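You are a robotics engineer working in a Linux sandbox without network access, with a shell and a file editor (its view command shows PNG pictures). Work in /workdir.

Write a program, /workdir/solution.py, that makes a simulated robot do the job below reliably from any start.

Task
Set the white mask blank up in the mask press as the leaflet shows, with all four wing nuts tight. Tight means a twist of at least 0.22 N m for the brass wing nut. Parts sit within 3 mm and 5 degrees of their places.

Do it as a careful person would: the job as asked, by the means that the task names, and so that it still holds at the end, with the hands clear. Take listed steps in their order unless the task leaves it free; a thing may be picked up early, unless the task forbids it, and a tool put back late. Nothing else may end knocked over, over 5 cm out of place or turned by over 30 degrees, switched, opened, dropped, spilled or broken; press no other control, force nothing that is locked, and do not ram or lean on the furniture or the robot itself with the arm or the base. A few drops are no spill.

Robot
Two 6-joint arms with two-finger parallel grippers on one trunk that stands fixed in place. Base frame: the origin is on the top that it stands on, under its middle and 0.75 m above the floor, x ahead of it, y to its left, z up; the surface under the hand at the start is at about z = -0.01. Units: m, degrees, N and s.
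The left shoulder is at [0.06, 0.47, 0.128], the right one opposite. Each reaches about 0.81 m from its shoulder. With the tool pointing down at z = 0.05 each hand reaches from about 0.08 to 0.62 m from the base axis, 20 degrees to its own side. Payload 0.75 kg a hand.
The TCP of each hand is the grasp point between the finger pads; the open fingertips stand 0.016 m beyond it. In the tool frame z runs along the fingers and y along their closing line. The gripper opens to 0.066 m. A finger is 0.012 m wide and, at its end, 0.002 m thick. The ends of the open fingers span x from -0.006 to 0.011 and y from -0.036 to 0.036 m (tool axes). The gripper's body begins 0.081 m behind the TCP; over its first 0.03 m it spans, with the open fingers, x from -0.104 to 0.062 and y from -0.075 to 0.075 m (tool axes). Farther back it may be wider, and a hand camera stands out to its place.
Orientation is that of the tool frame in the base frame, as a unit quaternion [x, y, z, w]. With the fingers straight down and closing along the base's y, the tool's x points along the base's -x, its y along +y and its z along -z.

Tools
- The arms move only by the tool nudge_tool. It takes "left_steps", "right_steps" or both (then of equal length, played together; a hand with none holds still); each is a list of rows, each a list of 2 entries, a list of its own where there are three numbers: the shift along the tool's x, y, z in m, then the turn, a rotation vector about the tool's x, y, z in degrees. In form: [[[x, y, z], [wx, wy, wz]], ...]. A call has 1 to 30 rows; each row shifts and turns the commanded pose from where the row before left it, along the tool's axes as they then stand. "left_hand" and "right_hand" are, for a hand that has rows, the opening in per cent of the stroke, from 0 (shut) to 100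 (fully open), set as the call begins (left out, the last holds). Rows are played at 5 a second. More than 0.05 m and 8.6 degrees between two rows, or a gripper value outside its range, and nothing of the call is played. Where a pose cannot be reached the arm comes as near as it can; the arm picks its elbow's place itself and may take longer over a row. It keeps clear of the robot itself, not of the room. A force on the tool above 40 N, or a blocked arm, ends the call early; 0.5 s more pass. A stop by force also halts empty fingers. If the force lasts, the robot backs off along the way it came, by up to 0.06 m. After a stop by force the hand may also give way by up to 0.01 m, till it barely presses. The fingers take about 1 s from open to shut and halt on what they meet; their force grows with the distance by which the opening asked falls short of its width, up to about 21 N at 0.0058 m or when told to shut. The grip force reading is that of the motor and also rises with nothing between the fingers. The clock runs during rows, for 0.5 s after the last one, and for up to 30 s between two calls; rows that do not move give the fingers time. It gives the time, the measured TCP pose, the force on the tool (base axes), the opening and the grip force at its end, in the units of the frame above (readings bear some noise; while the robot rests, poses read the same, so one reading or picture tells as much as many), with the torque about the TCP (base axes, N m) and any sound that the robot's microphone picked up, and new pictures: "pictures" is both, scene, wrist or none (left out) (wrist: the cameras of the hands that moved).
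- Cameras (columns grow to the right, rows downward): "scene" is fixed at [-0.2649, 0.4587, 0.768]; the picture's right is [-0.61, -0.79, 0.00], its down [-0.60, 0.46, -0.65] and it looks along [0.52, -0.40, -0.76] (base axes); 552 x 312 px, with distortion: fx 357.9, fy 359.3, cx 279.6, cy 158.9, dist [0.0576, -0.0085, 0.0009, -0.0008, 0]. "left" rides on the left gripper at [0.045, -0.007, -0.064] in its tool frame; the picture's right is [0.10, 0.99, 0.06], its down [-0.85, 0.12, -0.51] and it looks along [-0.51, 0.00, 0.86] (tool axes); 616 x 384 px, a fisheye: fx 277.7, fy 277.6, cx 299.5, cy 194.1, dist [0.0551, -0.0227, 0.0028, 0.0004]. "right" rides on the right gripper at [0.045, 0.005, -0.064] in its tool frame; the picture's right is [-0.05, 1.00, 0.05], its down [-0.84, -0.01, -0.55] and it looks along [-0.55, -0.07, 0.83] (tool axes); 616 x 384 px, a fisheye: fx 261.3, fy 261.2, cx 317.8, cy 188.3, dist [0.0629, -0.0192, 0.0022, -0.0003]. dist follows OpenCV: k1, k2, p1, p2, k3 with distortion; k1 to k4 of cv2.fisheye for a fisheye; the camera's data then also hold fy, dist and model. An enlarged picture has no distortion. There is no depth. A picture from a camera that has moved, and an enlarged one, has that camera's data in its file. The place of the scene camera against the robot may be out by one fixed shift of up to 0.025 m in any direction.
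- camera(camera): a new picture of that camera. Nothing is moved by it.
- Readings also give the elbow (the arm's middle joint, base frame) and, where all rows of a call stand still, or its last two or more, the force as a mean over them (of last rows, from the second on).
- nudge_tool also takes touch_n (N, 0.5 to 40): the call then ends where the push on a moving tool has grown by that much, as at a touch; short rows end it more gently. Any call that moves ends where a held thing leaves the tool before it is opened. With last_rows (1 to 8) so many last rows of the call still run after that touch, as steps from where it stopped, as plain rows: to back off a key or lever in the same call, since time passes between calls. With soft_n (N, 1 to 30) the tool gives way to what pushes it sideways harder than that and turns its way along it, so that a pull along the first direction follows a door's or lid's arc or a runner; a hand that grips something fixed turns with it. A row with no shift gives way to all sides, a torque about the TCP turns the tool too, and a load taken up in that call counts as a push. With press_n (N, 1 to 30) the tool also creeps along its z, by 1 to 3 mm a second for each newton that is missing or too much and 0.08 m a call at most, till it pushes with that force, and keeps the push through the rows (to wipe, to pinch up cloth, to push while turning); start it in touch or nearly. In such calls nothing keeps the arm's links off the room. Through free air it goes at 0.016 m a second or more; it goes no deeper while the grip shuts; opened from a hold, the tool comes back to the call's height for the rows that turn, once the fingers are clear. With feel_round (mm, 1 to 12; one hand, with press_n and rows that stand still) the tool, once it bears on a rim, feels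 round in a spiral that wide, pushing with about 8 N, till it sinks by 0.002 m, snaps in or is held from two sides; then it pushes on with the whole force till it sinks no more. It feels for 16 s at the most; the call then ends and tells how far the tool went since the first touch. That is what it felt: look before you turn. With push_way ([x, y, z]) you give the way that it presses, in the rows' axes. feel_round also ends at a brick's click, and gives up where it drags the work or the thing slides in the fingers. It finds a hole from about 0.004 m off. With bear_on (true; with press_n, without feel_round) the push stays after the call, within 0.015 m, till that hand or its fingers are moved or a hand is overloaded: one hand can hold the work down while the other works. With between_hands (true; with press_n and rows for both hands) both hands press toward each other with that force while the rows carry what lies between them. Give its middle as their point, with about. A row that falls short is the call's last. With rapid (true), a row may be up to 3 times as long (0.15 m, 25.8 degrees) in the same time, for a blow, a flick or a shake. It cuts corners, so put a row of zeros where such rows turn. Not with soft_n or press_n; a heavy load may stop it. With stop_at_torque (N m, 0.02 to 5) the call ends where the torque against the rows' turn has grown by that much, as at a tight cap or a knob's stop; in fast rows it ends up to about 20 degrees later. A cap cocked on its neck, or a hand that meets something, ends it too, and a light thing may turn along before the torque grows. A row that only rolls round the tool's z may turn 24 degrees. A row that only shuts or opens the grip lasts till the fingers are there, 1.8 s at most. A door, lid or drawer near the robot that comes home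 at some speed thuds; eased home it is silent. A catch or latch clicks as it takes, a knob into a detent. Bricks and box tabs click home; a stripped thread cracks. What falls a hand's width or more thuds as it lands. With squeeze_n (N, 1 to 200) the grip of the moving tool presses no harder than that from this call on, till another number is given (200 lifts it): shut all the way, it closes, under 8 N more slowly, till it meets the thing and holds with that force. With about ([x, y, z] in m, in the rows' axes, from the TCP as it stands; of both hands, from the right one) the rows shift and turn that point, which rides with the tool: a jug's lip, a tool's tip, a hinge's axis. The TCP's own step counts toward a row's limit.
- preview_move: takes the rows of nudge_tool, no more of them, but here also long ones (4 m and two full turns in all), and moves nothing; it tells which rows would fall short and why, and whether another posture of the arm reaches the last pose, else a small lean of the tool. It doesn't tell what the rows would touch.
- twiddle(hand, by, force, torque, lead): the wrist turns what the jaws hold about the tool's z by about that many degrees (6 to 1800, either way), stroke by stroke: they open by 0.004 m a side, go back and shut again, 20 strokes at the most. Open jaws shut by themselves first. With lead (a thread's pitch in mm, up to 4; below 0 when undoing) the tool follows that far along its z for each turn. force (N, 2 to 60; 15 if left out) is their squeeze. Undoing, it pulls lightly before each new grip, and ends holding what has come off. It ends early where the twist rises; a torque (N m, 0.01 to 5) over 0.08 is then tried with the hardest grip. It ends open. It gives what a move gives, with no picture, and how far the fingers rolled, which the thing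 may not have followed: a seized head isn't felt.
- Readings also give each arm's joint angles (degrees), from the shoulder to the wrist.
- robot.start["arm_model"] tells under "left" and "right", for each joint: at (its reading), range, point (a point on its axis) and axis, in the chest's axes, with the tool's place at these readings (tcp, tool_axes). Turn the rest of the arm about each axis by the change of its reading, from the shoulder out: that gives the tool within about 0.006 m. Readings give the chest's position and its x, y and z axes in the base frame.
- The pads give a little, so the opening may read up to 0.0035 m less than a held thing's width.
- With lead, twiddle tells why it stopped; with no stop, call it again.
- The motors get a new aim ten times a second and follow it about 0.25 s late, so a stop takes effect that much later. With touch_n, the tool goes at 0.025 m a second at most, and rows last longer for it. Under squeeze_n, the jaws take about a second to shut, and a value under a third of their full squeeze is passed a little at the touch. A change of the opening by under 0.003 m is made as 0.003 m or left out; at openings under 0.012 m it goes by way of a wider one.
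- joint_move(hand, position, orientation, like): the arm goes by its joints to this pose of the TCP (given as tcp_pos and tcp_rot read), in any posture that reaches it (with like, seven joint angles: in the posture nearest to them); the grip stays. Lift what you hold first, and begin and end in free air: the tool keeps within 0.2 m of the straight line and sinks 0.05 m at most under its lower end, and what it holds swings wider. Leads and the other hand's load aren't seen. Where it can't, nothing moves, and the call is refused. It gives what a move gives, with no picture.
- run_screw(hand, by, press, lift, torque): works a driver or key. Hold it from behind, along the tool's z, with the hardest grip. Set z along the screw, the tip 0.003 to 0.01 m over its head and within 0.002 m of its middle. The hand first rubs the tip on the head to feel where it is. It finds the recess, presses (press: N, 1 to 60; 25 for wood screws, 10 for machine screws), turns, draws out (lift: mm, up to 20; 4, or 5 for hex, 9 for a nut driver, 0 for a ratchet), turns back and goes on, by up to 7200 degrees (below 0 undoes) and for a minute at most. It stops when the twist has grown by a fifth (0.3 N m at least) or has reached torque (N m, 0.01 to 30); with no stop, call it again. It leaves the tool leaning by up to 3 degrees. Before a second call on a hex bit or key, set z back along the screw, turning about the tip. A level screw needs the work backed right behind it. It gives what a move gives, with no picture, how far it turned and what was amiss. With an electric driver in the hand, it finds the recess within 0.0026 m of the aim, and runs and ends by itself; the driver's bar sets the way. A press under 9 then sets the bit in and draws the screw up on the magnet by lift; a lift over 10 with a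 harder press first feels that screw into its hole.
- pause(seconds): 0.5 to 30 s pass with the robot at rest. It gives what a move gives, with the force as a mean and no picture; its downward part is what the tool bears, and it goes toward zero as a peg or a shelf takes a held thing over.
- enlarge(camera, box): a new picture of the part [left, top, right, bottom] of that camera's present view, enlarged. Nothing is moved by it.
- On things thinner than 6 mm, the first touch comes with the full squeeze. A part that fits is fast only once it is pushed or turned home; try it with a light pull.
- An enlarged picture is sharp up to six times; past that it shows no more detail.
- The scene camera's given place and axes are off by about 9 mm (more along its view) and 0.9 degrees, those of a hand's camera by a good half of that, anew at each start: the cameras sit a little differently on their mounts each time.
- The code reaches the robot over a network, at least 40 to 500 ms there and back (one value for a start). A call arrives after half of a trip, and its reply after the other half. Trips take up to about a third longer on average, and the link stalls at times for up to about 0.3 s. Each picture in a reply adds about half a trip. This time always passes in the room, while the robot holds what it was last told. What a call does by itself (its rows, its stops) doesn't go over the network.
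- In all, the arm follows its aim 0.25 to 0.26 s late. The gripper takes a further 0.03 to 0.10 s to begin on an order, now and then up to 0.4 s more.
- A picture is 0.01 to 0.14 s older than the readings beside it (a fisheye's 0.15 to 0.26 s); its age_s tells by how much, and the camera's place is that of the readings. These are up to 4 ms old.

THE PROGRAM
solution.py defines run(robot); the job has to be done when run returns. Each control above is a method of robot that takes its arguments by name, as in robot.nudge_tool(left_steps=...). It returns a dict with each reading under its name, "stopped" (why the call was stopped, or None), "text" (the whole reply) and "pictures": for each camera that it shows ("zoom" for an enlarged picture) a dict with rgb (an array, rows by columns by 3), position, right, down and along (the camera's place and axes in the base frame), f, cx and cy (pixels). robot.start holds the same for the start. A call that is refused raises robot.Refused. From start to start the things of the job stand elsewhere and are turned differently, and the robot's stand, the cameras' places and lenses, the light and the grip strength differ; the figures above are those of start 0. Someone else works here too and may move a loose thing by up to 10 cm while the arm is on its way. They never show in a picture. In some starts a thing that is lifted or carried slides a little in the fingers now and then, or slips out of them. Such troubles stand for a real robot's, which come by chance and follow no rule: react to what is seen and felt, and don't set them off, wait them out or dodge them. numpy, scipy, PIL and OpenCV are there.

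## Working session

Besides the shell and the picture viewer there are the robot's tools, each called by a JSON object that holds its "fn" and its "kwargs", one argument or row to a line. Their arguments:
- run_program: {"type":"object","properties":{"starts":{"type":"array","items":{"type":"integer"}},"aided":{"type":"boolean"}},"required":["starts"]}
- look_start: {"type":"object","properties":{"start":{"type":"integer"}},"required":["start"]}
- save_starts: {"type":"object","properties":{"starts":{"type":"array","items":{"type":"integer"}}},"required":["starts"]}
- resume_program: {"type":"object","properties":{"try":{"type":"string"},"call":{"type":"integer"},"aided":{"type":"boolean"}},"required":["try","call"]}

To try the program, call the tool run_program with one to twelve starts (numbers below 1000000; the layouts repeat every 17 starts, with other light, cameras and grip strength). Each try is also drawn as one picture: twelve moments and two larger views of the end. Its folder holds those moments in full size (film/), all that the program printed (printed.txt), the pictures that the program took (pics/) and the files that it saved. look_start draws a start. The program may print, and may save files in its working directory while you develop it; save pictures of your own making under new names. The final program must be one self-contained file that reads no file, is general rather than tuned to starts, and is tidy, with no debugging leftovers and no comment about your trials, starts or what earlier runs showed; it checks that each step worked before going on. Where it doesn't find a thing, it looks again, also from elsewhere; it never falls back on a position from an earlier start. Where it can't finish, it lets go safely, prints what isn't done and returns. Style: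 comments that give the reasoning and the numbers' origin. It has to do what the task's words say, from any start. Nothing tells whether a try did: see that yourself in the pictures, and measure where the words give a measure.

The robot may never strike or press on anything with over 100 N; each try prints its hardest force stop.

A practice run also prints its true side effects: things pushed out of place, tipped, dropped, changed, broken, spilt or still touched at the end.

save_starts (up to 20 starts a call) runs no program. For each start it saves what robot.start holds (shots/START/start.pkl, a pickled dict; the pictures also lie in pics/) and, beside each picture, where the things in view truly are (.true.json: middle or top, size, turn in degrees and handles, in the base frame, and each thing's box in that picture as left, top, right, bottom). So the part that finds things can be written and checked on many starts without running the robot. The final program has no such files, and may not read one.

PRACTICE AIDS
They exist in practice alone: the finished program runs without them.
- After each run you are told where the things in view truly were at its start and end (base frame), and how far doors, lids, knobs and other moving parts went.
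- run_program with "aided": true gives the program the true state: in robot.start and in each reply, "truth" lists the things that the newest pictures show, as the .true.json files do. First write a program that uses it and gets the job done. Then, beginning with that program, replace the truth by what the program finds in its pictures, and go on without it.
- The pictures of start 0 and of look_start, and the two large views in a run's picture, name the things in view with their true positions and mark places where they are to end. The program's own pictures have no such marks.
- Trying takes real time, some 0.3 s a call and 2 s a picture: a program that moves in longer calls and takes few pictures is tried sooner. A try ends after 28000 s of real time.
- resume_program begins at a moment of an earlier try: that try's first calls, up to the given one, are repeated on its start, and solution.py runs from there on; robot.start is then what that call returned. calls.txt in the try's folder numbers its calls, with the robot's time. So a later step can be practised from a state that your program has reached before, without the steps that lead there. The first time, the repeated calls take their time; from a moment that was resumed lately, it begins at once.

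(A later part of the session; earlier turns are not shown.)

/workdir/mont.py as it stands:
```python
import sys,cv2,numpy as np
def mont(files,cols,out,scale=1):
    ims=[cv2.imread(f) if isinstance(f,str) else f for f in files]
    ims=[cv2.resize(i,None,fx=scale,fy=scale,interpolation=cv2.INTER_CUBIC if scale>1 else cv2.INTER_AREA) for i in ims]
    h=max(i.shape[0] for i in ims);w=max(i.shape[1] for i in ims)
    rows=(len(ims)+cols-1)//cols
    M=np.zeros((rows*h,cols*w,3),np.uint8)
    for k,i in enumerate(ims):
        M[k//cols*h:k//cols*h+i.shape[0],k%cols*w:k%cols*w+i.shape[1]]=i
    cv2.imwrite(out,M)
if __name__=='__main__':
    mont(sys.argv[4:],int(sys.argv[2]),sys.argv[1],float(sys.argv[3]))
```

View /workdir/tmp/a.png

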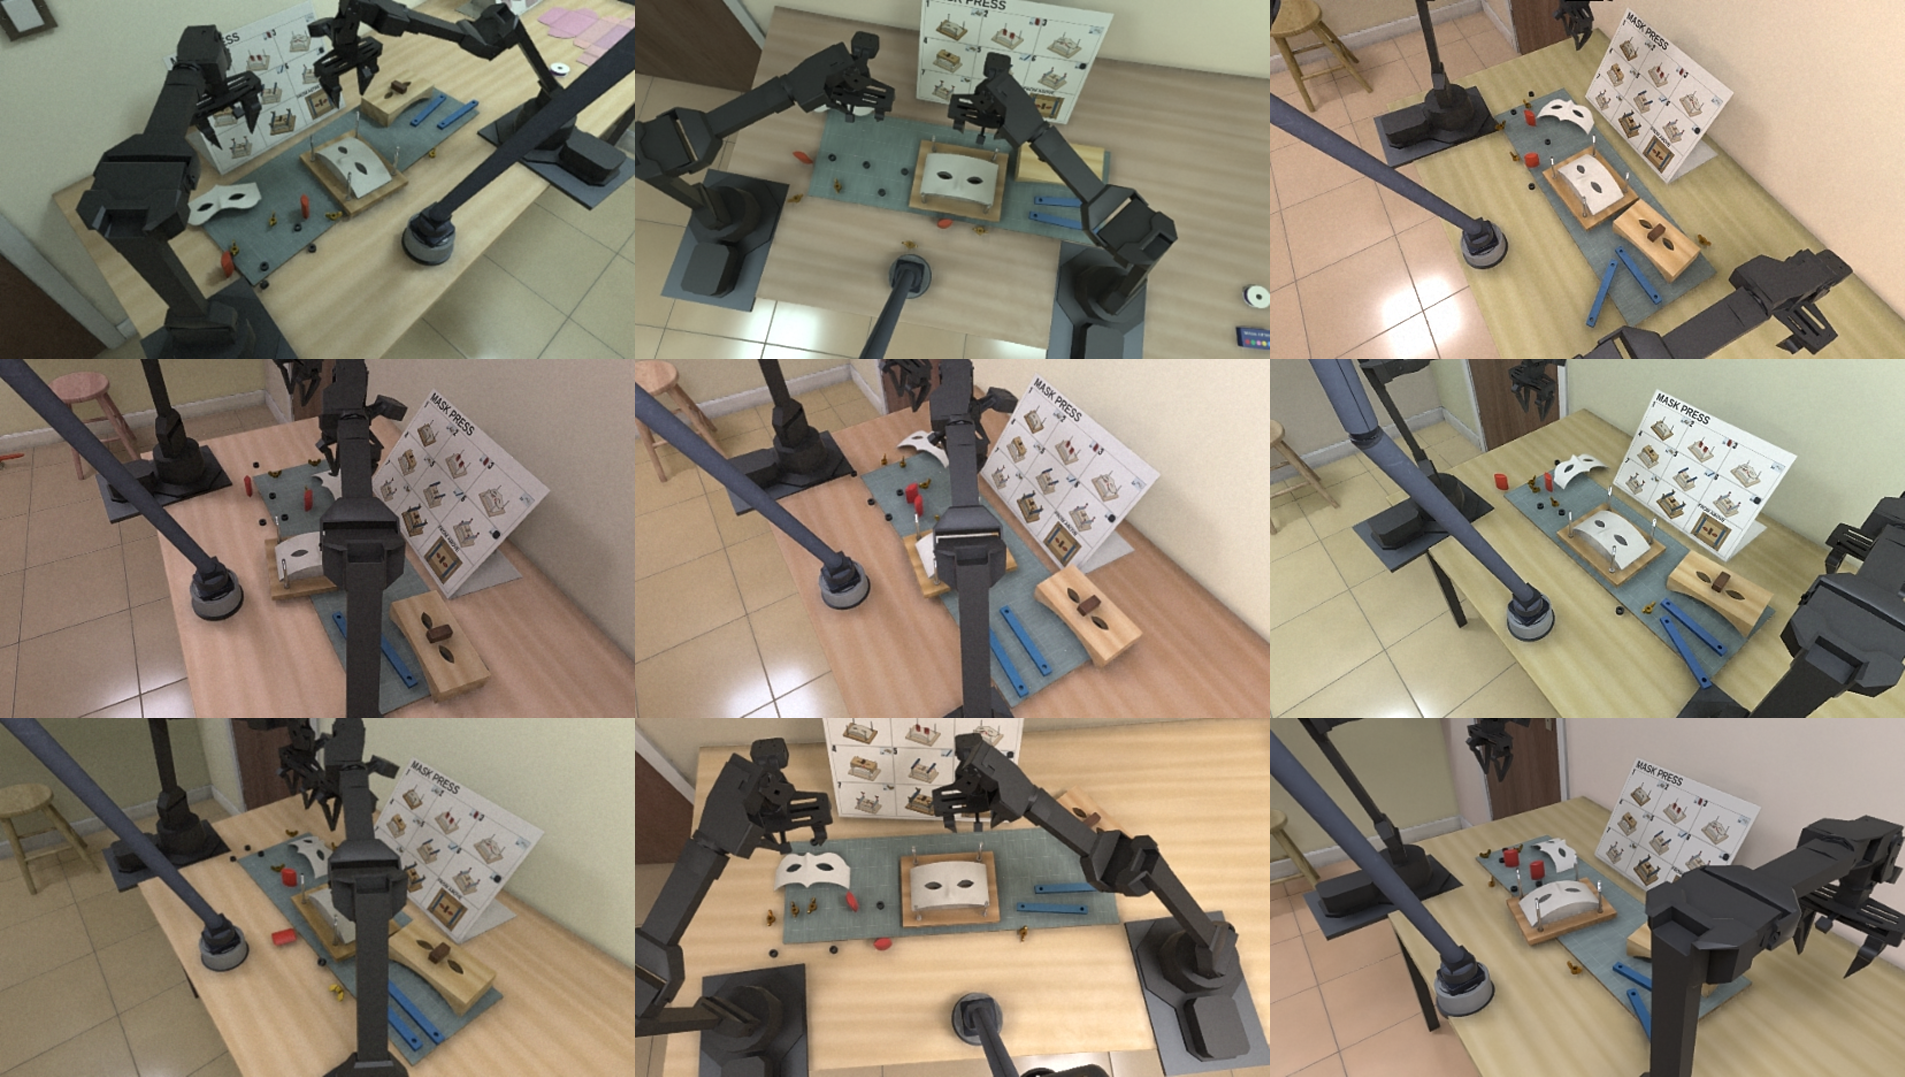

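View /workdir/tmp/b.png

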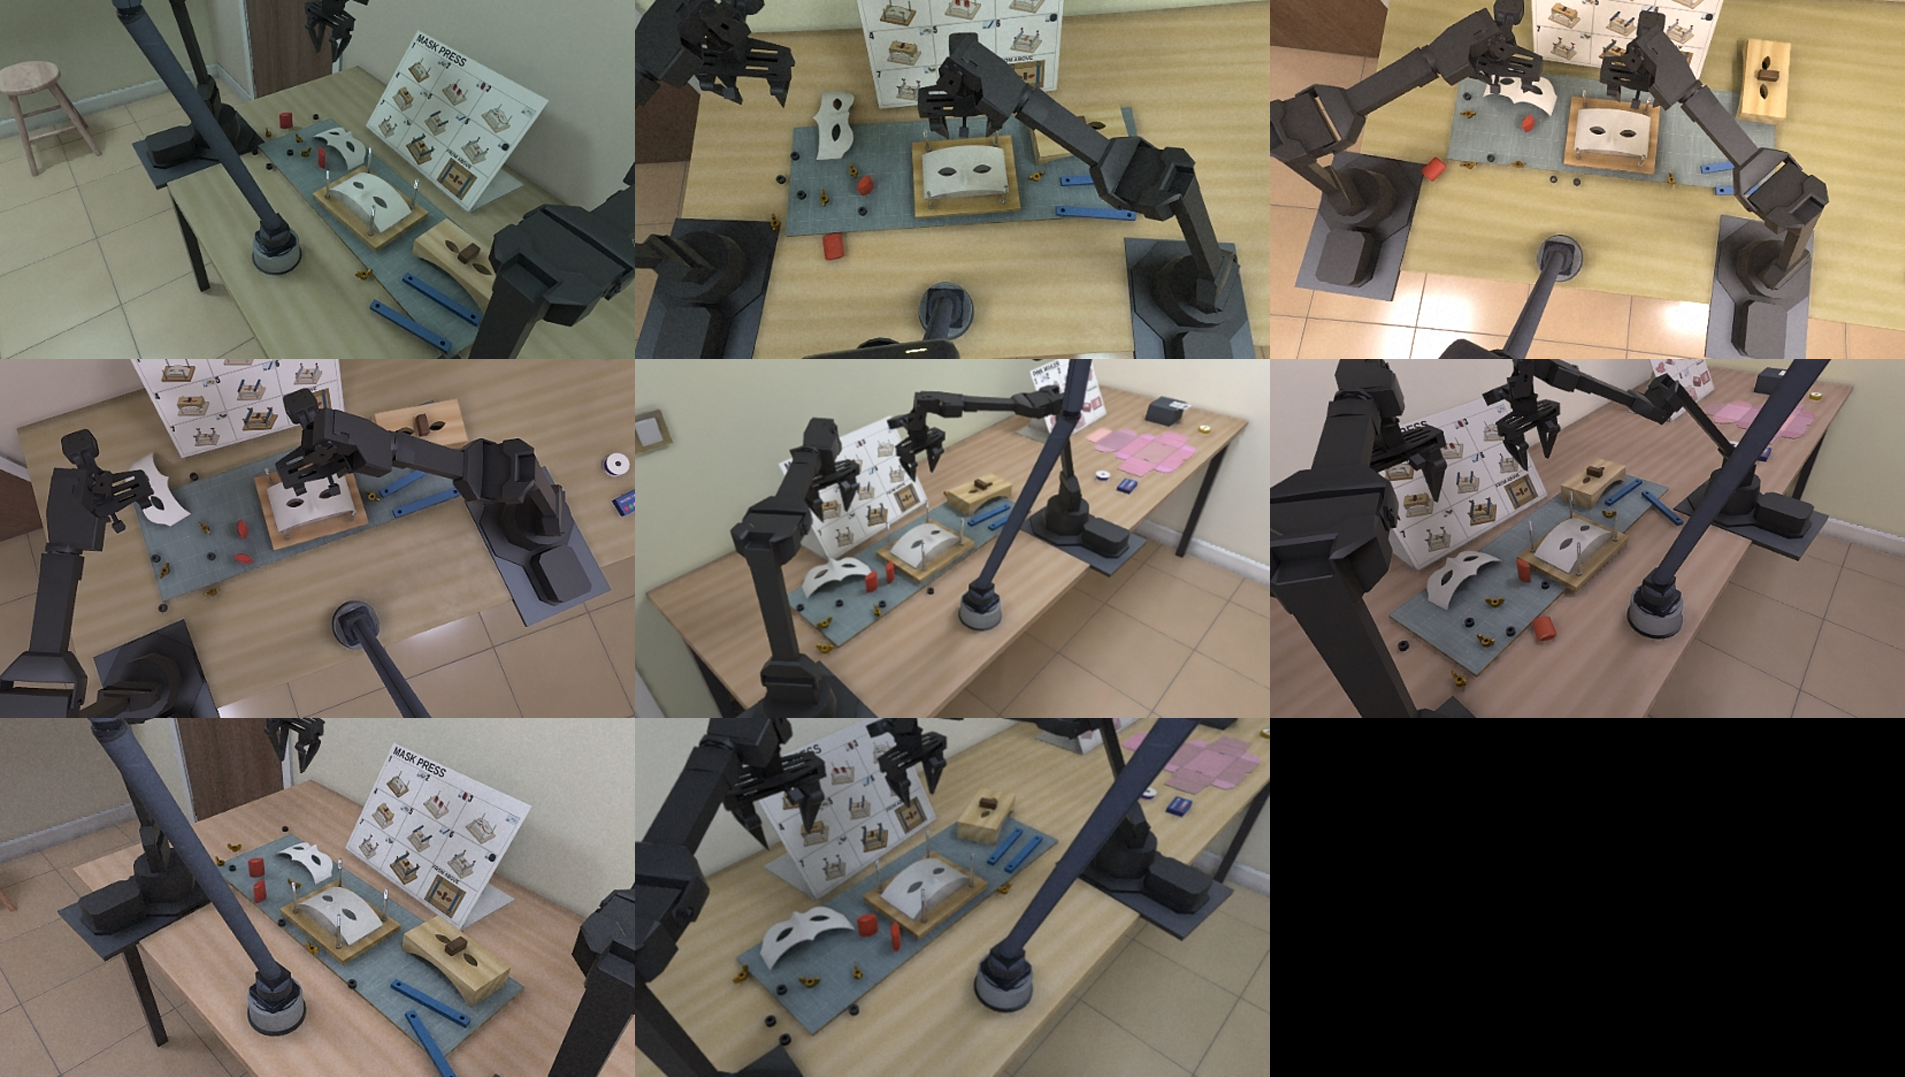

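```bash
cd /workdir; cat > solution.py <<'E'
import cv2, time
def run(robot):
    boxes=dict(leaf=[295,20,465,185],l1=[325,25,395,95],l2=[385,55,460,125],l3=[300,70,380,160],l4=[355,105,435,180],press=[245,105,360,200],mould=[340,160,445,245],mask=[165,75,230,120],small=[120,90,200,150],bars=[295,200,410,295])
    for k,b in boxes.items():
        t=time.time()
        r=robot.enlarge(camera='scene',box=b)
        p=r['pictures']['zoom']
        print(k,time.time()-t,{a:(b if a!='rgb' else b.shape) for a,b in p.items()})
        cv2.imwrite(k+'.png',p['rgb'][:,:,::-1])
    print(r.keys()); print(r['text'])
    r=robot.enlarge(camera='left',box=[200,0,400,150])
    print({a:(b if a!='rgb' else b.shape) for a,b in r['pictures']['zoom'].items()})
    r=robot.enlarge(camera='left',box=[100,0,500,300])
    print({a:(b if a!='rgb' else b.shape) for a,b in r['pictures']['zoom'].items()})
    print(r.get('truth'))
E
```

```text
(no output)
```

{"fn": "run_program", "kwargs": {
  "starts": [5],
  "aided": true
}}

```text
start 5: the program ran to its end; ended at 5 s after 12 calls; force stops 0; side effects: none; picture: runs/002_start5/film.png
truly, at the start (base frame, m): mask press middle [0.297, 0.021, 0.063], turned -94.0 degrees; red eye block middle [0.335, 0.307, 0.032], turned -104.0 degrees; red eye block middle [0.241, 0.419, 0.023], turned 122.0 degrees; white mask blank middle [0.463, 0.298, 0.024], turned 172.0 degrees; wooden top mould middle [0.347, -0.269, 0.042], turned -85.0 degrees; blue clamp bar middle [0.241, -0.276, 0.012], turned 175.0 degrees; blue clamp bar middle [0.179, -0.297, 0.012], turned 157.0 degrees; black collar middle [0.161, -0.132, 0.002], turned -158.0 degrees; black collar middle [0.287, 0.2, 0.011], turned -65.0 degrees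; black collar middle [0.261, 0.264, 0.011], turned 65.0 degrees; black collar middle [0.447, 0.39, 0.002], turned 108.0 degrees; brass wing nut middle [0.299, 0.242, 0.016], turned 83.0 degrees; brass wing nut middle [0.298, 0.329, 0.016], turned -76.0 degrees; brass wing nut middle [0.315, 0.364, 0.016], turned -167.0 degrees; brass wing nut middle [0.206, -0.18, 0.016], turned -8.0 degrees; press project board middle [0.316, -0.001, 0.001], turned -94.0 degrees
truly, at the end (base frame, m): mask press middle [0.297, 0.021, 0.063], turned -94.0 degrees; red eye block middle [0.335, 0.307, 0.032], turned -104.0 degrees; red eye block middle [0.241, 0.419, 0.023], turned 122.0 degrees; white mask blank middle [0.463, 0.298, 0.024], turned 172.0 degrees; wooden top mould middle [0.347, -0.269, 0.042], turned -85.0 degrees; blue clamp bar middle [0.241, -0.276, 0.012], turned 175.0 degrees; blue clamp bar middle [0.179, -0.297, 0.012], turned 157.0 degrees; black collar middle [0.161, -0.132, 0.002], turned -158.0 degrees; black collar middle [0.287, 0.2, 0.011], turned -65.0 degrees; black collar middle [0.261, 0.264, 0.011], turned 65.0 degrees; black collar middle [0.447, 0.39, 0.002], turned 108.0 degrees; brass wing nut middle [0.299, 0.242, 0.016], turned 83.0 degrees; brass wing nut middle [0.298, 0.329, 0.016], turned -76.0 degrees; brass wing nut middle [0.315, 0.364, 0.016], turned -167.0 degrees; brass wing nut middle [0.206, -0.18, 0.016], turned -8.0 degrees; press project board middle [0.316, -0.001, 0.001], turned -94.0 degrees
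 array([0.8675, 0.063 , 0.4934]), 'along': array([ 0.4956, -0.0246, -0.8682]), 'f': 291.9, 'cx': 321.0, 'cy': 366.0, 'age_s': 0.224, 'rgb': (616, 616, 3)}
[{'name': 'mask press', 'centre': [0.297, 0.021, 0.063], 'size': [0.233, 0.182, 0.115], 'yaw': -94.0, 'tilt': 0, 'foot_top_z': [0.006, 0.12]}, {'name': 'red eye block', 'centre': [0.335, 0.307, 0.032], 'size': [0.041, 0.019, 0.053], 'yaw': -104.0, 'tilt': 0, 'foot_top_z': [0.006, 0.059]}, {'name': 'red eye block', 'centre': [0.241, 0.419, 0.023], 'size': [0.041, 0.019, 0.053], 'yaw': 122.0, 'tilt': 0, 'foot_top_z': [-0.003, 0.05]}, {'name': 'white mask blank', 'centre': [0.463, 0.298, 0.024], 'size': [0.188, 0.093, 0.046], 'yaw': 172.0, 'tilt': 3, 'foot_top_z': [-0.003, 0.052]}, {'name': 'wooden top mould', 'centre': [0.347, -0.269, 0.042], 'size': [0.204, 0.107, 0.073], 'yaw': -85.0, 'tilt': 0, 'foot_top_z': [0.006, 0.078]}, {'name': 'blue clamp bar', 'centre': [0.241, -0.276, 0.012], 'size': [0.02, 0.17, 0.012], 'yaw': 175.0, 'tilt': 0, 'foot_top_z': [0.006, 0.018]}, {'name': 'blue clamp bar', 'centre': [0.179, -0.297, 0.012], 'size': [0.02, 0.17, 0.012], 'yaw': 157.0, 'tilt': 0, 'foot_top_z': [0.006, 0.018]}, {'name': 'black collar', 'centre': [0.161, -0.132, 0.002], 'size': [0.019, 0.019, 0.01], 'yaw': -158.0, 'tilt': 0, 'foot_top_z': [-0.003, 0.007]}, {'name': 'black collar', 'centre': [0.287, 0.2, 0.011], 'size': [0.019, 0.019, 0.01], 'yaw': -65.0, 'tilt': 0, 'foot_top_z': [0.006, 0.016]}, {'name': 'black collar', 'centre': [0.261, 0.264, 0.011], 'size': [0.019, 0.019, 0.01], 'yaw': 65.0, 'tilt': 0, 'foot_top_z': [0.006, 0.016]}, {'name': 'black collar', 'centre': [0.447, 0.39, 0.002], 'size': [0.019, 0.019, 0.01], 'yaw': 108.0, 'tilt': 0, 'foot_top_z': [-0.003, 0.007]}, {'name': 'brass wing nut', 'centre': [0.299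, 0.242, 0.016], 'size': [0.041, 0.018, 0.021], 'yaw': 83.0, 'tilt': 0, 'foot_top_z': [0.006, 0.027]}, {'name': 'brass wing nut', 'centre': [0.298, 0.329, 0.016], 'size': [0.041, 0.018, 0.021], 'yaw': -76.0, 'tilt': 0, 'foot_top_z': [0.006, 0.027]}, {'name': 'brass wing nut', 'centre': [0.315, 0.364, 0.016], 'size': [0.041, 0.018, 0.021], 'yaw': -167.0, 'tilt': 0, 'foot_top_z': [0.006, 0.027]}, {'name': 'brass wing nut', 'centre': [0.206, -0.18, 0.016], 'size': [0.041, 0.018, 0.021], 'yaw': -8.0, 'tilt': 0, 'foot_top_z': [0.006, 0.027]}, {'name': 'press project board', 'centre': [0.316, -0.001, 0.001], 'size': [0.757, 0.254, 0.009], 'yaw': -94.0, 'tilt': 0, 'foot_top_z': [-0.003, 0.006]}]
```

```bash
cd /workdir; ls runs/002_start5 runs/002_start5/*/ | head -70; cut -c1-420 runs/002_start5/printed.txt | head -40; cat runs/002_start5/calls.txt | cut -c1-200
```

```text
runs/002_start5:
bars.png
calls.txt
film
film.png
l1.png
l2.png
l3.png
l4.png
leaf.png
mask.png
mould.png
pics
press.png
printed.txt
small.png
solution.py

runs/002_start5/film/:
00_0s.png
01_0s.png
02_0s.png
03_0s.png
04_0s.png
05_0s.png
06_5s.png
07_5s.png
08_5s.png
09_5s.png
10_5s.png
11_5s.png

runs/002_start5/pics/:
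000_left.json
000_left.png
000_right.json
000_right.png
000_scene.json
000_scene.png
001_zoom.json
001_zoom.png
002_zoom.json
002_zoom.png
003_zoom.json
003_zoom.png
004_zoom.json
004_zoom.png
005_zoom.json
005_zoom.png
006_zoom.json
006_zoom.png
007_zoom.json
007_zoom.png
008_zoom.json
008_zoom.png
009_zoom.json
009_zoom.png
010_zoom.json
010_zoom.png
011_zoom.json
011_zoom.png
012_zoom.json
012_zoom.png
leaf 0.3616502285003662 {'position': array([-0.2606, -0.4248,  0.8113]), 'right': array([ 0.6969, -0.7171,  0.    ]), 'down': array([-0.5177, -0.5031, -0.692 ]), 'along': array([ 0.4963,  0.4823, -0.7219]), 'f': 665.5, 'cx': 70.1, 'cy': 247.0, 'age_s': 0.083, 'rgb': (315, 552, 3)}
l1 0.38266730308532715 {'position': array([-0.2606, -0.4248,  0.8113]), 'right': array([ 0.6969, -0.7171,  0.    ]), 'down': array([-0.5177, -0.5031, -0.692 ]), 'along': array([ 0.4963,  0.4823, -0.7219]), 'f': 1572.9, 'cx': -125.3, 'cy': 560.8, 'age_s': 0.106, 'rgb': (315, 552, 3)}
l2 0.37055397033691406 {'position': array([-0.2606, -0.4248,  0.8113]), 'right': array([ 0.6969, -0.7171,  0.    ]), 'down': array([-0.5177, -0.5031, -0.692 ]), 'along': array([ 0.4963,  0.4823, -0.7219]), 'f': 1572.9, 'cx': -400.9, 'cy': 425.0, 'age_s': 0.081, 'rgb': (315, 552, 3)}
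l3 0.39813709259033203 {'position': array([-0.2606, -0.4248,  0.8113]), 'right': array([ 0.6969, -0.7171,  0.    ]), 'down': array([-0.5177, -0.5031, -0.692 ]), 'along': array([ 0.4963,  0.4823, -0.7219]), 'f': 1214.9, 'cx': 34.2, 'cy': 279.0, 'age_s': 0.081, 'rgb': (315, 552, 3)}
l4 0.4538228511810303 {'position': array([-0.2606, -0.4248,  0.8113]), 'right': array([ 0.6969, -0.7171,  0.    ]), 'down': array([-0.5177, -0.5031, -0.692 ]), 'along': array([ 0.4963,  0.4823, -0.7219]), 'f': 1458.9, 'cx': -241.3, 'cy': 188.0, 'age_s': 0.096, 'rgb': (315, 552, 3)}
press 0.38309311866760254 {'position': array([-0.2606, -0.4248,  0.8113]), 'right': array([ 0.6969, -0.7171,  0.    ]), 'down': array([-0.5177, -0.5031, -0.692 ]), 'along': array([ 0.4963,  0.4823, -0.7219]), 'f': 1147.7, 'cx': 170.8, 'cy': 148.5, 'age_s': 0.082, 'rgb': (315, 552, 3)}
mould 0.3775763511657715 {'position': array([-0.2606, -0.4248,  0.8113]), 'right': array([ 0.6969, -0.7171,  0.    ]), 'down': array([-0.5177, -0.5031, -0.692 ]), 'along': array([ 0.4963,  0.4823, -0.7219]), 'f': 1290.4, 'cx': -171.2, 'cy': -37.3, 'age_s': 0.101, 'rgb': (315, 552, 3)}
mask 0.38207483291625977 {'position': array([-0.2606, -0.4248,  0.8113]), 'right': array([ 0.6969, -0.7171,  0.    ]), 'down': array([-0.5177, -0.5031, -0.692 ]), 'along': array([ 0.4963,  0.4823, -0.7219]), 'f': 2425.3, 'cx': 784.1, 'cy': 522.8, 'age_s': 0.1, 'rgb': (315, 552, 3)}
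small 0.3722686767578125 {'position': array([-0.2606, -0.4248,  0.8113]), 'right': array([ 0.6969, -0.7171,  0.    ]), 'down': array([-0.5177, -0.5031, -0.692 ]), 'along': array([ 0.4963,  0.4823, -0.7219]), 'f': 1820.6, 'cx': 851.2, 'cy': 313.5, 'age_s': 0.086, 'rgb': (315, 552, 3)}
bars 0.36575746536254883 {'position': array([-0.2606, -0.4248,  0.8113]), 'right': array([ 0.6969, -0.7171,  0.    ]), 'down': array([-0.5177, -0.5031, -0.692 ]), 'along': array([ 0.4963,  0.4823, -0.7219]), 'f': 1159.8, 'cx': 5.4, 'cy': -165.9, 'age_s': 0.085, 'rgb': (315, 552, 3)}
dict_keys(['stopped', 'text', '3.35 times; it has an f, cx and cy of its own', 'truth', 'pictures'])
3.35 times; it has an f, cx and cy of its own
{'position': array([0.3163, 0.375 , 0.2968]), 'right': array([-0.0426,  0.9977, -0.0525]), 'down': array([0.8675, 0.063 , 0.4934]), 'along': array([ 0.4956, -0.0246, -0.8682]), 'f': 691.1, 'cx': 327.2, 'cy': 628.1, 'age_s': 0.228, 'rgb': (616, 616, 3)}
{'position': array([0.3163, 0.375 , 0.2968]), 'right': array([-0.0426,  0.9977, -0.0525]), 'down': array([0.8675, 0.063 , 0.4934]), 'along': array([ 0.4956, -0.0246, -0.8682]), 'f': 291.9, 'cx': 321.0, 'cy': 366.0, 'age_s': 0.224, 'rgb': (616, 616, 3)}
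[{'name': 'mask press', 'centre': [0.297, 0.021, 0.063], 'size': [0.233, 0.182, 0.115], 'yaw': -94.0, 'tilt': 0, 'foot_top_z': [0.006, 0.12]}, {'name': 'red eye block', 'centre': [0.335, 0.307, 0.032], 'size': [0.041, 0.019, 0.053], 'yaw': -104.0, 'tilt': 0, 'foot_top_z': [0.006, 0.059]}, {'name': 'red eye block', 'centre': [0.241, 0.419, 0.023], 'size': [0.041, 0.019, 0.053], 'yaw': 122.0, 'tilt': 0, 'foot_top_z': [
1 0.1 s enlarge
2 0.5 s enlarge
3 0.9 s enlarge
4 1.4 s enlarge
5 1.8 s enlarge
6 2.2 s enlarge
7 2.6 s enlarge
8 3.0 s enlarge
9 3.5 s enlarge
10 3.9 s enlarge
11 4.3 s enlarge
12 4.7 s enlarge
```

```bash
cd /workdir; R=runs/002_start5; python3 mont.py tmp/a.png 2 1.7 $R/l{1,2,3,4}.png;  python3 mont.py tmp/b.png 2 1.6 $R/{press,mould,mask,small}.png
```

```text
(no output)
```

View /workdir/tmp/a.png

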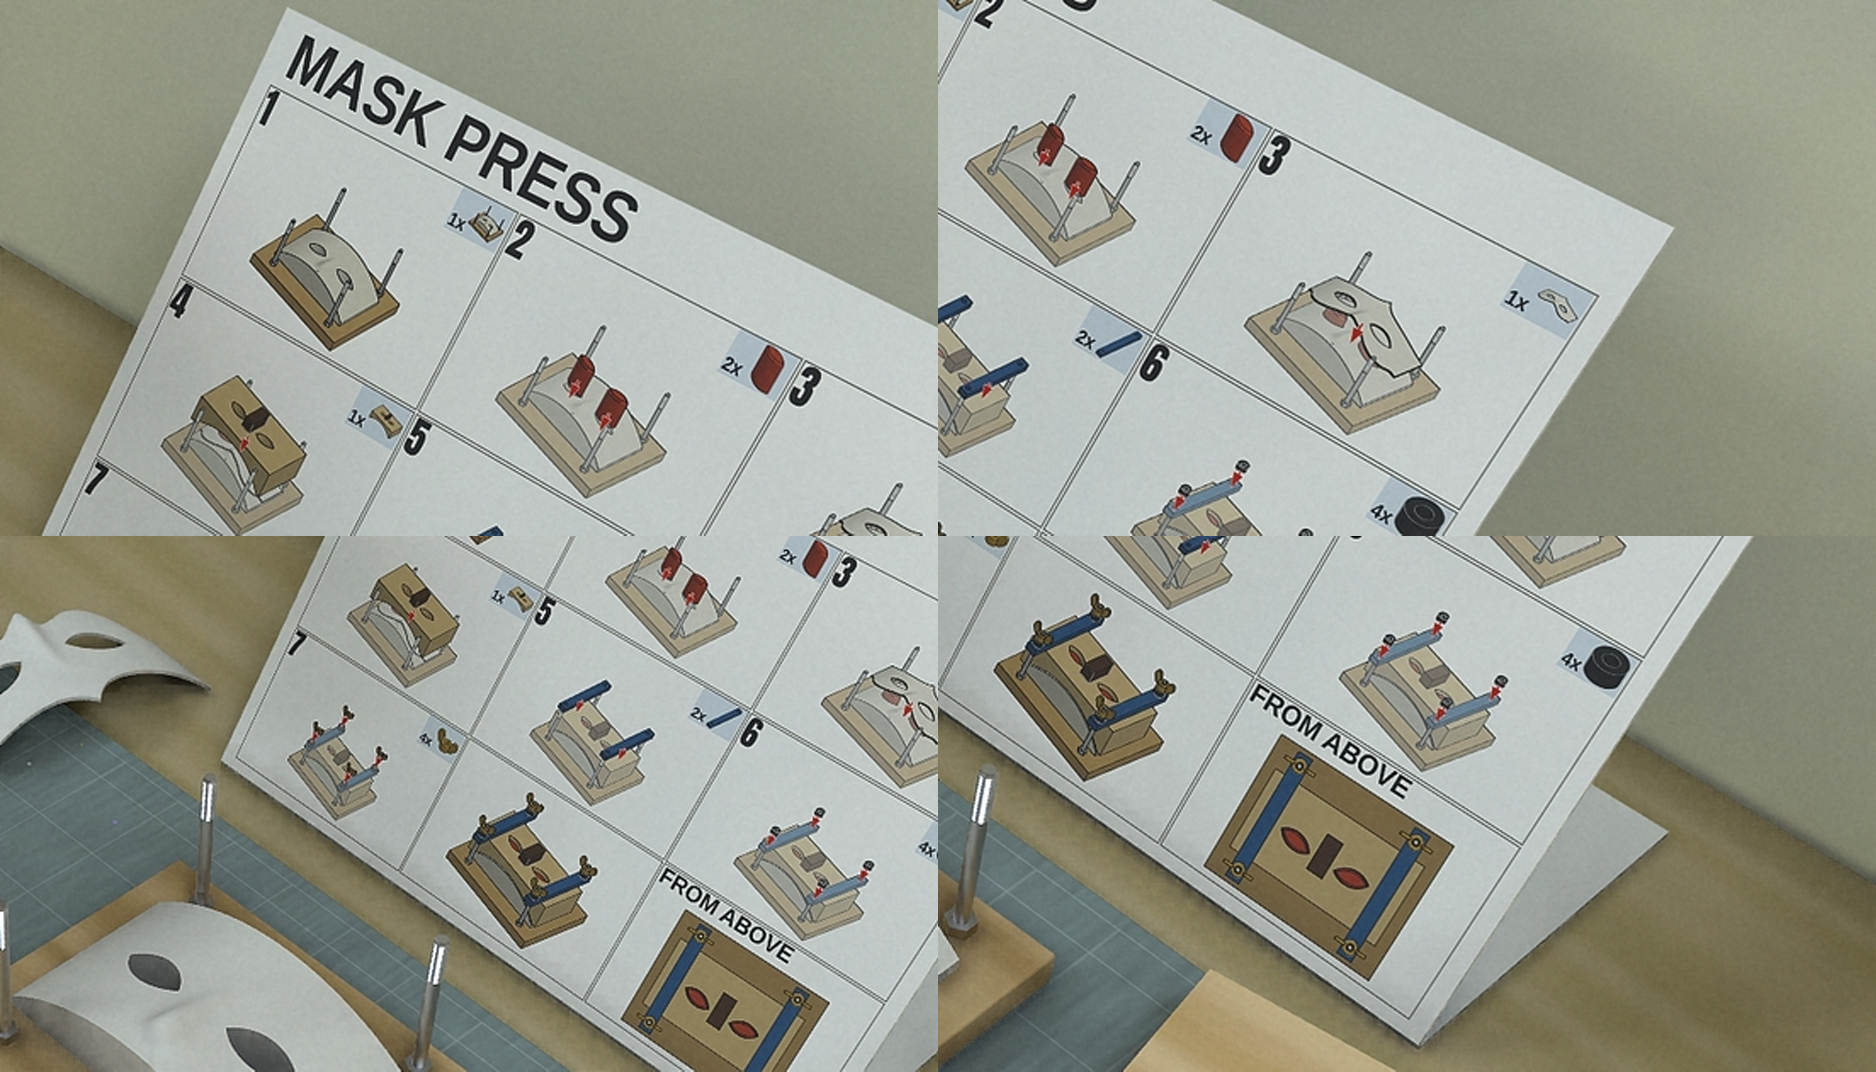

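View /workdir/tmp/b.png

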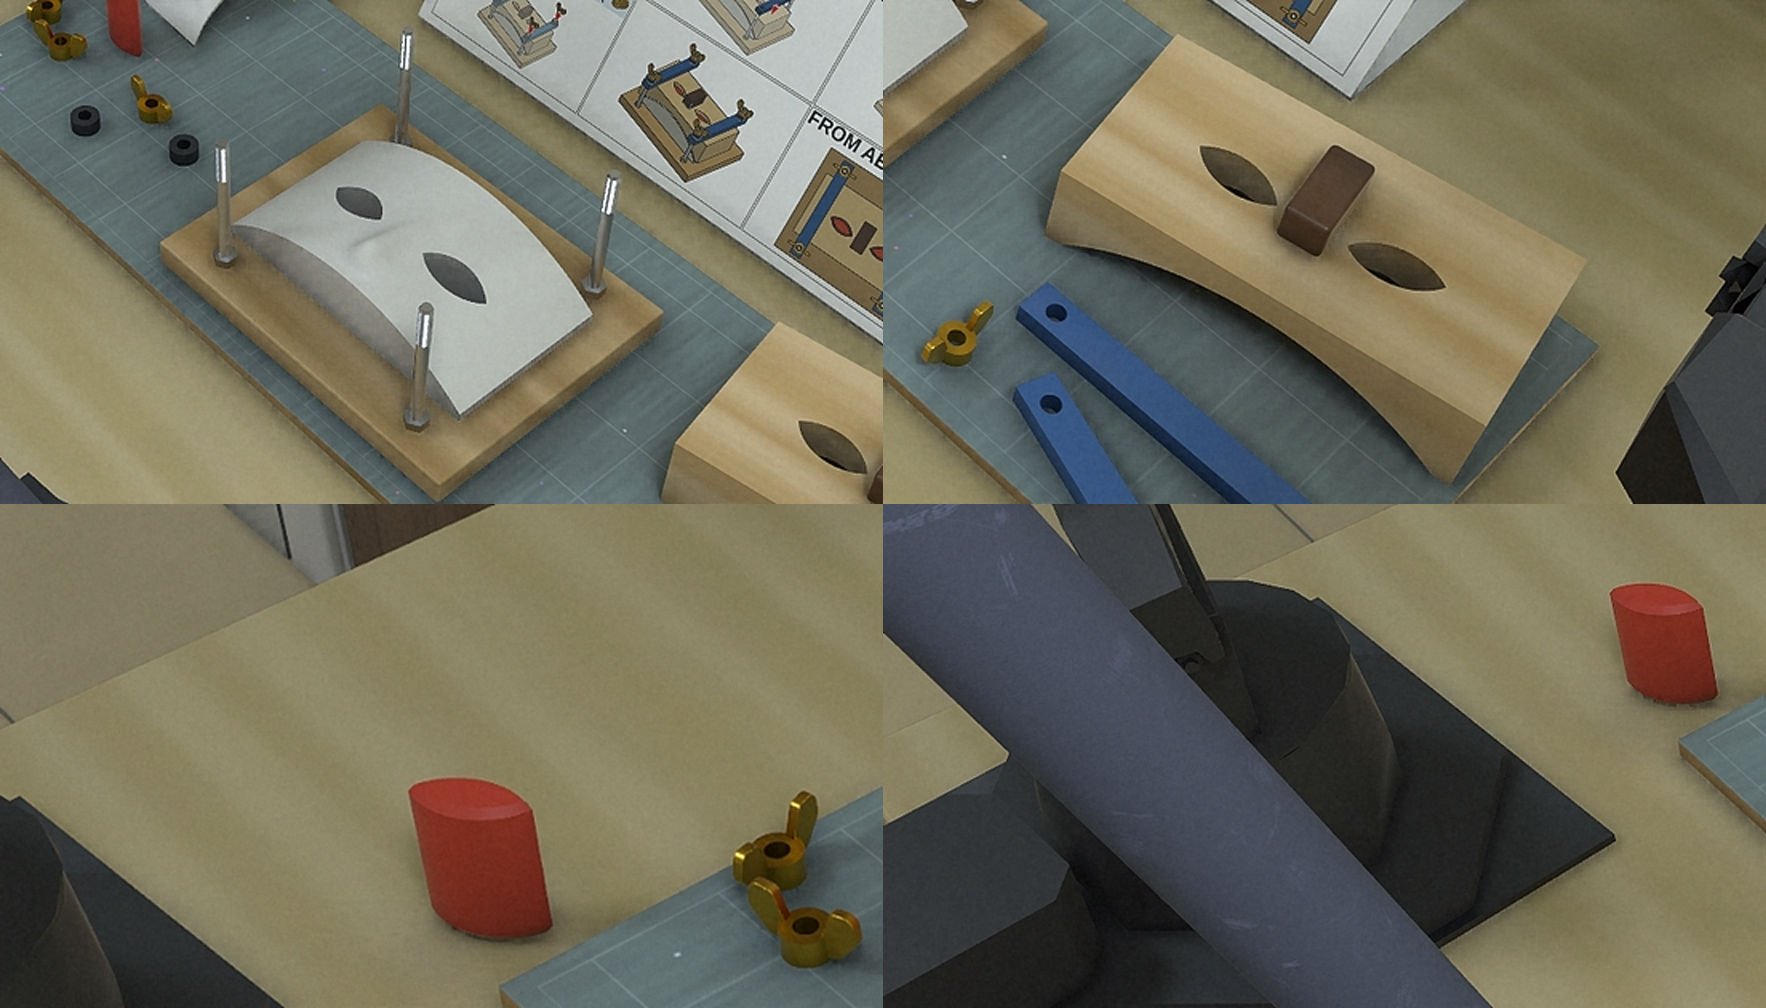

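{"fn": "look_start", "kwargs": {
  "start": 5
}}

```text
time_s: 0.0
left_tcp_pos: [0.3616, 0.3764, 0.2315]
left_tcp_rot: [0.001, 1.0, 0.004, -0.01]
left_wrist_force: [-0.8, 1.0, -1.3]
left_wrist_torque: [-0.03, -0.01, -0.01]
left_width: 0.0659
left_gripper_force: 0.2
left_joint angles: [17.3, -7.5, 0.0, 97.8, -0.1, 90.9, 17.1]
left_elbow: [0.079, 0.464, 0.4329]
right_tcp_pos: [0.3948, -0.4694, 0.2026]
right_tcp_rot: [-0.004, 1.0, -0.001, -0.009]
right_wrist_force: [0.5, 0.4, 0.1]
right_wrist_torque: [0.03, -0.04, -0.02]
right_width: 0.0659
right_gripper_force: 0.0
right_joint angles: [0.1, -3.8, 0.0, 99.3, -0.1, 85.5, -0.4]
right_elbow: [0.1001, -0.4699, 0.4311]
chest position: [0.0002, -0.0001, 0.128]
chest axes: [[1.0, 0.0, 0.0], [0.0, 1.0, 0.0], [0.0, 0.0, 1.0]]
pictures: runs/003_start5/pics/000_scene.png, runs/003_start5/pics/000_right.png, runs/003_start5/pics/000_left.png
```

```bash
cd /workdir; python3 mont.py tmp/a.png 3 1 shots/{1,2,3,5,6,8}/pics/000_{left,right}.png; python3 - <<'E'
import pickle,numpy as np
from scipy.spatial.transform import Rotation as R
np.set_printoptions(precision=3,suppress=True,linewidth=200)
for s in range(17):
    d=pickle.load(open(f'/workdir/shots/{s}/start.pkl','rb'))
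    p=d['pictures']['scene']
    print(s,'scene',p['position'],p['f'],p['rgb'].shape[:2],p.get('model'),d['arm_model']['left']['point'][1],d['chest position'])
    for h in('left','right'):
        p=d['pictures'][h];Rt=R.from_quat(d[h+'_tcp_rot']).as_matrix()
        print('   ',h[0],d[h+'_tcp_pos'],Rt.T@(p['position']-d[h+'_tcp_pos']),Rt.T@p['along'],p['f'],p['rgb'].shape[:2],p.get('model')[0])
E
```

```text
0 scene [-0.265  0.459  0.768] 357.9 (312, 552) radial [0.06, 0.47, 0.0] [-0.0, 0.0002, 0.1279]
    l [0.324, 0.2635, 0.2244] [ 0.045 -0.007 -0.064] [-0.51   0.006  0.86 ] 277.7 (384, 616) f
    r [0.2866, -0.0035, 0.2217] [ 0.045  0.006 -0.064] [-0.547 -0.072  0.834] 261.3 (384, 616) f
1 scene [ 0.018 -0.086  1.052] 349.5 (312, 552) radial [0.06, 0.47, 0.0] [0.0, 0.0001, 0.128]
    l [0.3163, 0.1573, 0.2334] [ 0.048 -0.007 -0.066] [-0.593 -0.027  0.804] 270.7 (384, 616) f
    r [0.3359, -0.1034, 0.2313] [ 0.052  0.002 -0.066] [-0.521 -0.038  0.853] 263.2 (384, 616) f
2 scene [ 0.021 -0.518  0.944] 350.3 (312, 552) radial [0.06, 0.47, 0.0] [-0.0, -0.0001, 0.1282]
    l [0.4403, 0.3729, 0.225] [ 0.046  0.001 -0.064] [-0.643  0.001  0.766] 264.6 (384, 616) f
    r [0.3944, -0.4709, 0.2019] [ 0.05   0.003 -0.066] [-0.538 -0.083  0.839] 265.3 (384, 616) f
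3 scene [-0.08  -0.598  0.764] 379.8 (312, 552) radial [0.06, 0.47, 0.0] [-0.0001, 0.0001, 0.1281]
    l [0.3353, 0.2501, 0.2753] [ 0.047 -0.001 -0.064] [-0.592  0.059  0.804] 258.7 (384, 616) f
    r [0.2816, -0.0537, 0.2576] [ 0.047  0.004 -0.068] [-0.598  0.019  0.801] 261.7 (384, 616) f
4 scene [-0.047 -0.602  0.855] 377.4 (312, 552) radial [0.06, 0.47, 0.0] [0.0001, 0.0, 0.1281]
    l [0.2929, 0.1997, 0.284] [ 0.051 -0.005 -0.066] [-0.635 -0.006  0.773] 257.0 (384, 616) f
    r [0.2835, -0.0447, 0.2699] [ 0.046  0.007 -0.068] [-0.628  0.01   0.778] 265.0 (384, 616) f
5 scene [-0.261 -0.425  0.811] 346.4 (312, 552) radial [0.06, 0.47, 0.0] [0.0002, -0.0001, 0.128]
    l [0.3616, 0.3764, 0.2315] [ 0.047 -0.001 -0.064] [-0.513 -0.03   0.858] 270.6 (384, 616) f
    r [0.3948, -0.4694, 0.2026] [ 0.055 -0.001 -0.069] [-0.609 -0.083  0.789] 261.9 (384, 616) f
6 scene [-0.126 -0.629  0.746] 343.6 (312, 552) radial [0.06, 0.47, 0.0] [-0.0001, -0.0001, 0.128]
    l [0.3107, 0.1673, 0.2332] [ 0.048 -0.005 -0.067] [-0.555  0.014  0.832] 276.6 (384, 616) f
    r [0.2814, -0.0593, 0.2665] [ 0.047  0.01  -0.068] [-0.562 -0.01   0.827] 263.2 (384, 616) f
7 scene [-0.049  0.085  1.058] 412.0 (312, 552) radial [0.06, 0.47, 0.0] [-0.0001, 0.0001, 0.1281]
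    l [0.3111, 0.2811, 0.3146] [ 0.051 -0.007 -0.064] [-0.595 -0.02   0.803] 275.3 (384, 616) f
    r [0.3497, -0.0318, 0.2217] [ 0.048  0.008 -0.068] [-0.63  -0.105  0.769] 267.7 (384, 616) f
8 scene [-0.171 -0.642  0.678] 387.5 (312, 552) radial [0.06, 0.47, 0.0] [-0.0001, 0.0001, 0.128]
    l [0.325, 0.4063, 0.2631] [ 0.05  -0.009 -0.066] [-0.546  0.084  0.834] 264.8 (384, 616) f
    r [0.3944, -0.4698, 0.2017] [ 0.053  0.006 -0.07 ] [-0.55  -0.006  0.835] 274.0 (384, 616) f
9 scene [-0.275 -0.576  0.786] 390.2 (312, 552) radial [0.06, 0.47, 0.0] [0.0001, -0.0, 0.1281]
    l [0.328, 0.3007, 0.2708] [ 0.051 -0.002 -0.065] [-0.594  0.042  0.803] 257.1 (384, 616) f
    r [0.3945, -0.4694, 0.2023] [ 0.051  0.002 -0.064] [-0.596 -0.021  0.803] 280.8 (384, 616) f
10 scene [-0.093 -0.027  0.976] 406.3 (312, 552) radial [0.06, 0.47, 0.0] [-0.0001, -0.0002, 0.1278]
    l [0.2915, 0.3012, 0.3045] [ 0.05  -0.005 -0.068] [-0.608  0.083  0.79 ] 261.9 (384, 616) f
    r [0.286, -0.0227, 0.2274] [ 0.053  0.001 -0.066] [-0.587 -0.105  0.802] 272.1 (384, 616) f
11 scene [ 0.024 -0.088  1.102] 396.2 (312, 552) radial [0.06, 0.47, 0.0] [0.0001, 0.0001, 0.1279]
    l [0.3227, 0.1434, 0.2273] [ 0.045 -0.005 -0.065] [-0.51   0.054  0.859] 271.2 (384, 616) f
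    r [0.3352, -0.1049, 0.2271] [ 0.05   0.009 -0.068] [-0.534  0.021  0.845] 276.3 (384, 616) f
12 scene [0.078 0.069 1.047] 381.5 (312, 552) radial [0.06, 0.47, 0.0] [0.0, 0.0, 0.1282]
    l [0.3794, 0.3302, 0.2288] [ 0.049 -0.001 -0.067] [-0.526  0.074  0.847] 266.4 (384, 616) f
    r [0.2859, -0.0293, 0.2698] [ 0.055 -0.    -0.069] [-0.621  0.035  0.783] 249.7 (384, 616) f
13 scene [-0.527  0.672  0.881] 420.2 (312, 552) radial [0.06, 0.47, 0.0] [-0.0001, -0.0001, 0.128]
    l [0.3028, 0.1831, 0.2618] [ 0.046 -0.009 -0.066] [-0.523 -0.027  0.852] 287.6 (384, 616) f
    r [0.3276, -0.1276, 0.2308] [ 0.046  0.003 -0.067] [-0.515  0.03   0.857] 271.9 (384, 616) f
14 scene [-0.268  0.543  0.643] 365.8 (312, 552) radial [0.06, 0.47, 0.0] [-0.0001, 0.0, 0.128]
    l [0.3259, 0.262, 0.2699] [ 0.053 -0.008 -0.068] [-0.624  0.08   0.778] 264.0 (384, 616) f
    r [0.3499, -0.0384, 0.2266] [ 0.055  0.002 -0.069] [-0.525 -0.047  0.85 ] 262.6 (384, 616) f
15 scene [-0.373 -0.499  0.768] 437.3 (312, 552) radial [0.06, 0.47, 0.0] [0.0001, 0.0001, 0.128]
    l [0.3135, 0.2784, 0.3127] [ 0.057  0.001 -0.07 ] [-0.531  0.059  0.845] 261.4 (384, 616) f
    r [0.3943, -0.4695, 0.2014] [ 0.05   0.009 -0.071] [-0.634  0.032  0.773] 260.5 (384, 616) f
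16 scene [-0.346  0.45   0.736] 418.5 (312, 552) radial [0.06, 0.47, 0.0] [-0.0001, 0.0, 0.1279]
    l [0.2719, 0.2274, 0.3141] [ 0.045 -0.001 -0.064] [-0.532  0.066  0.844] 261.4 (384, 616) f
    r [0.3409, -0.0826, 0.2261] [ 0.049 -0.    -0.069] [-0.609 -0.095  0.787] 276.5 (384, 616) f
```

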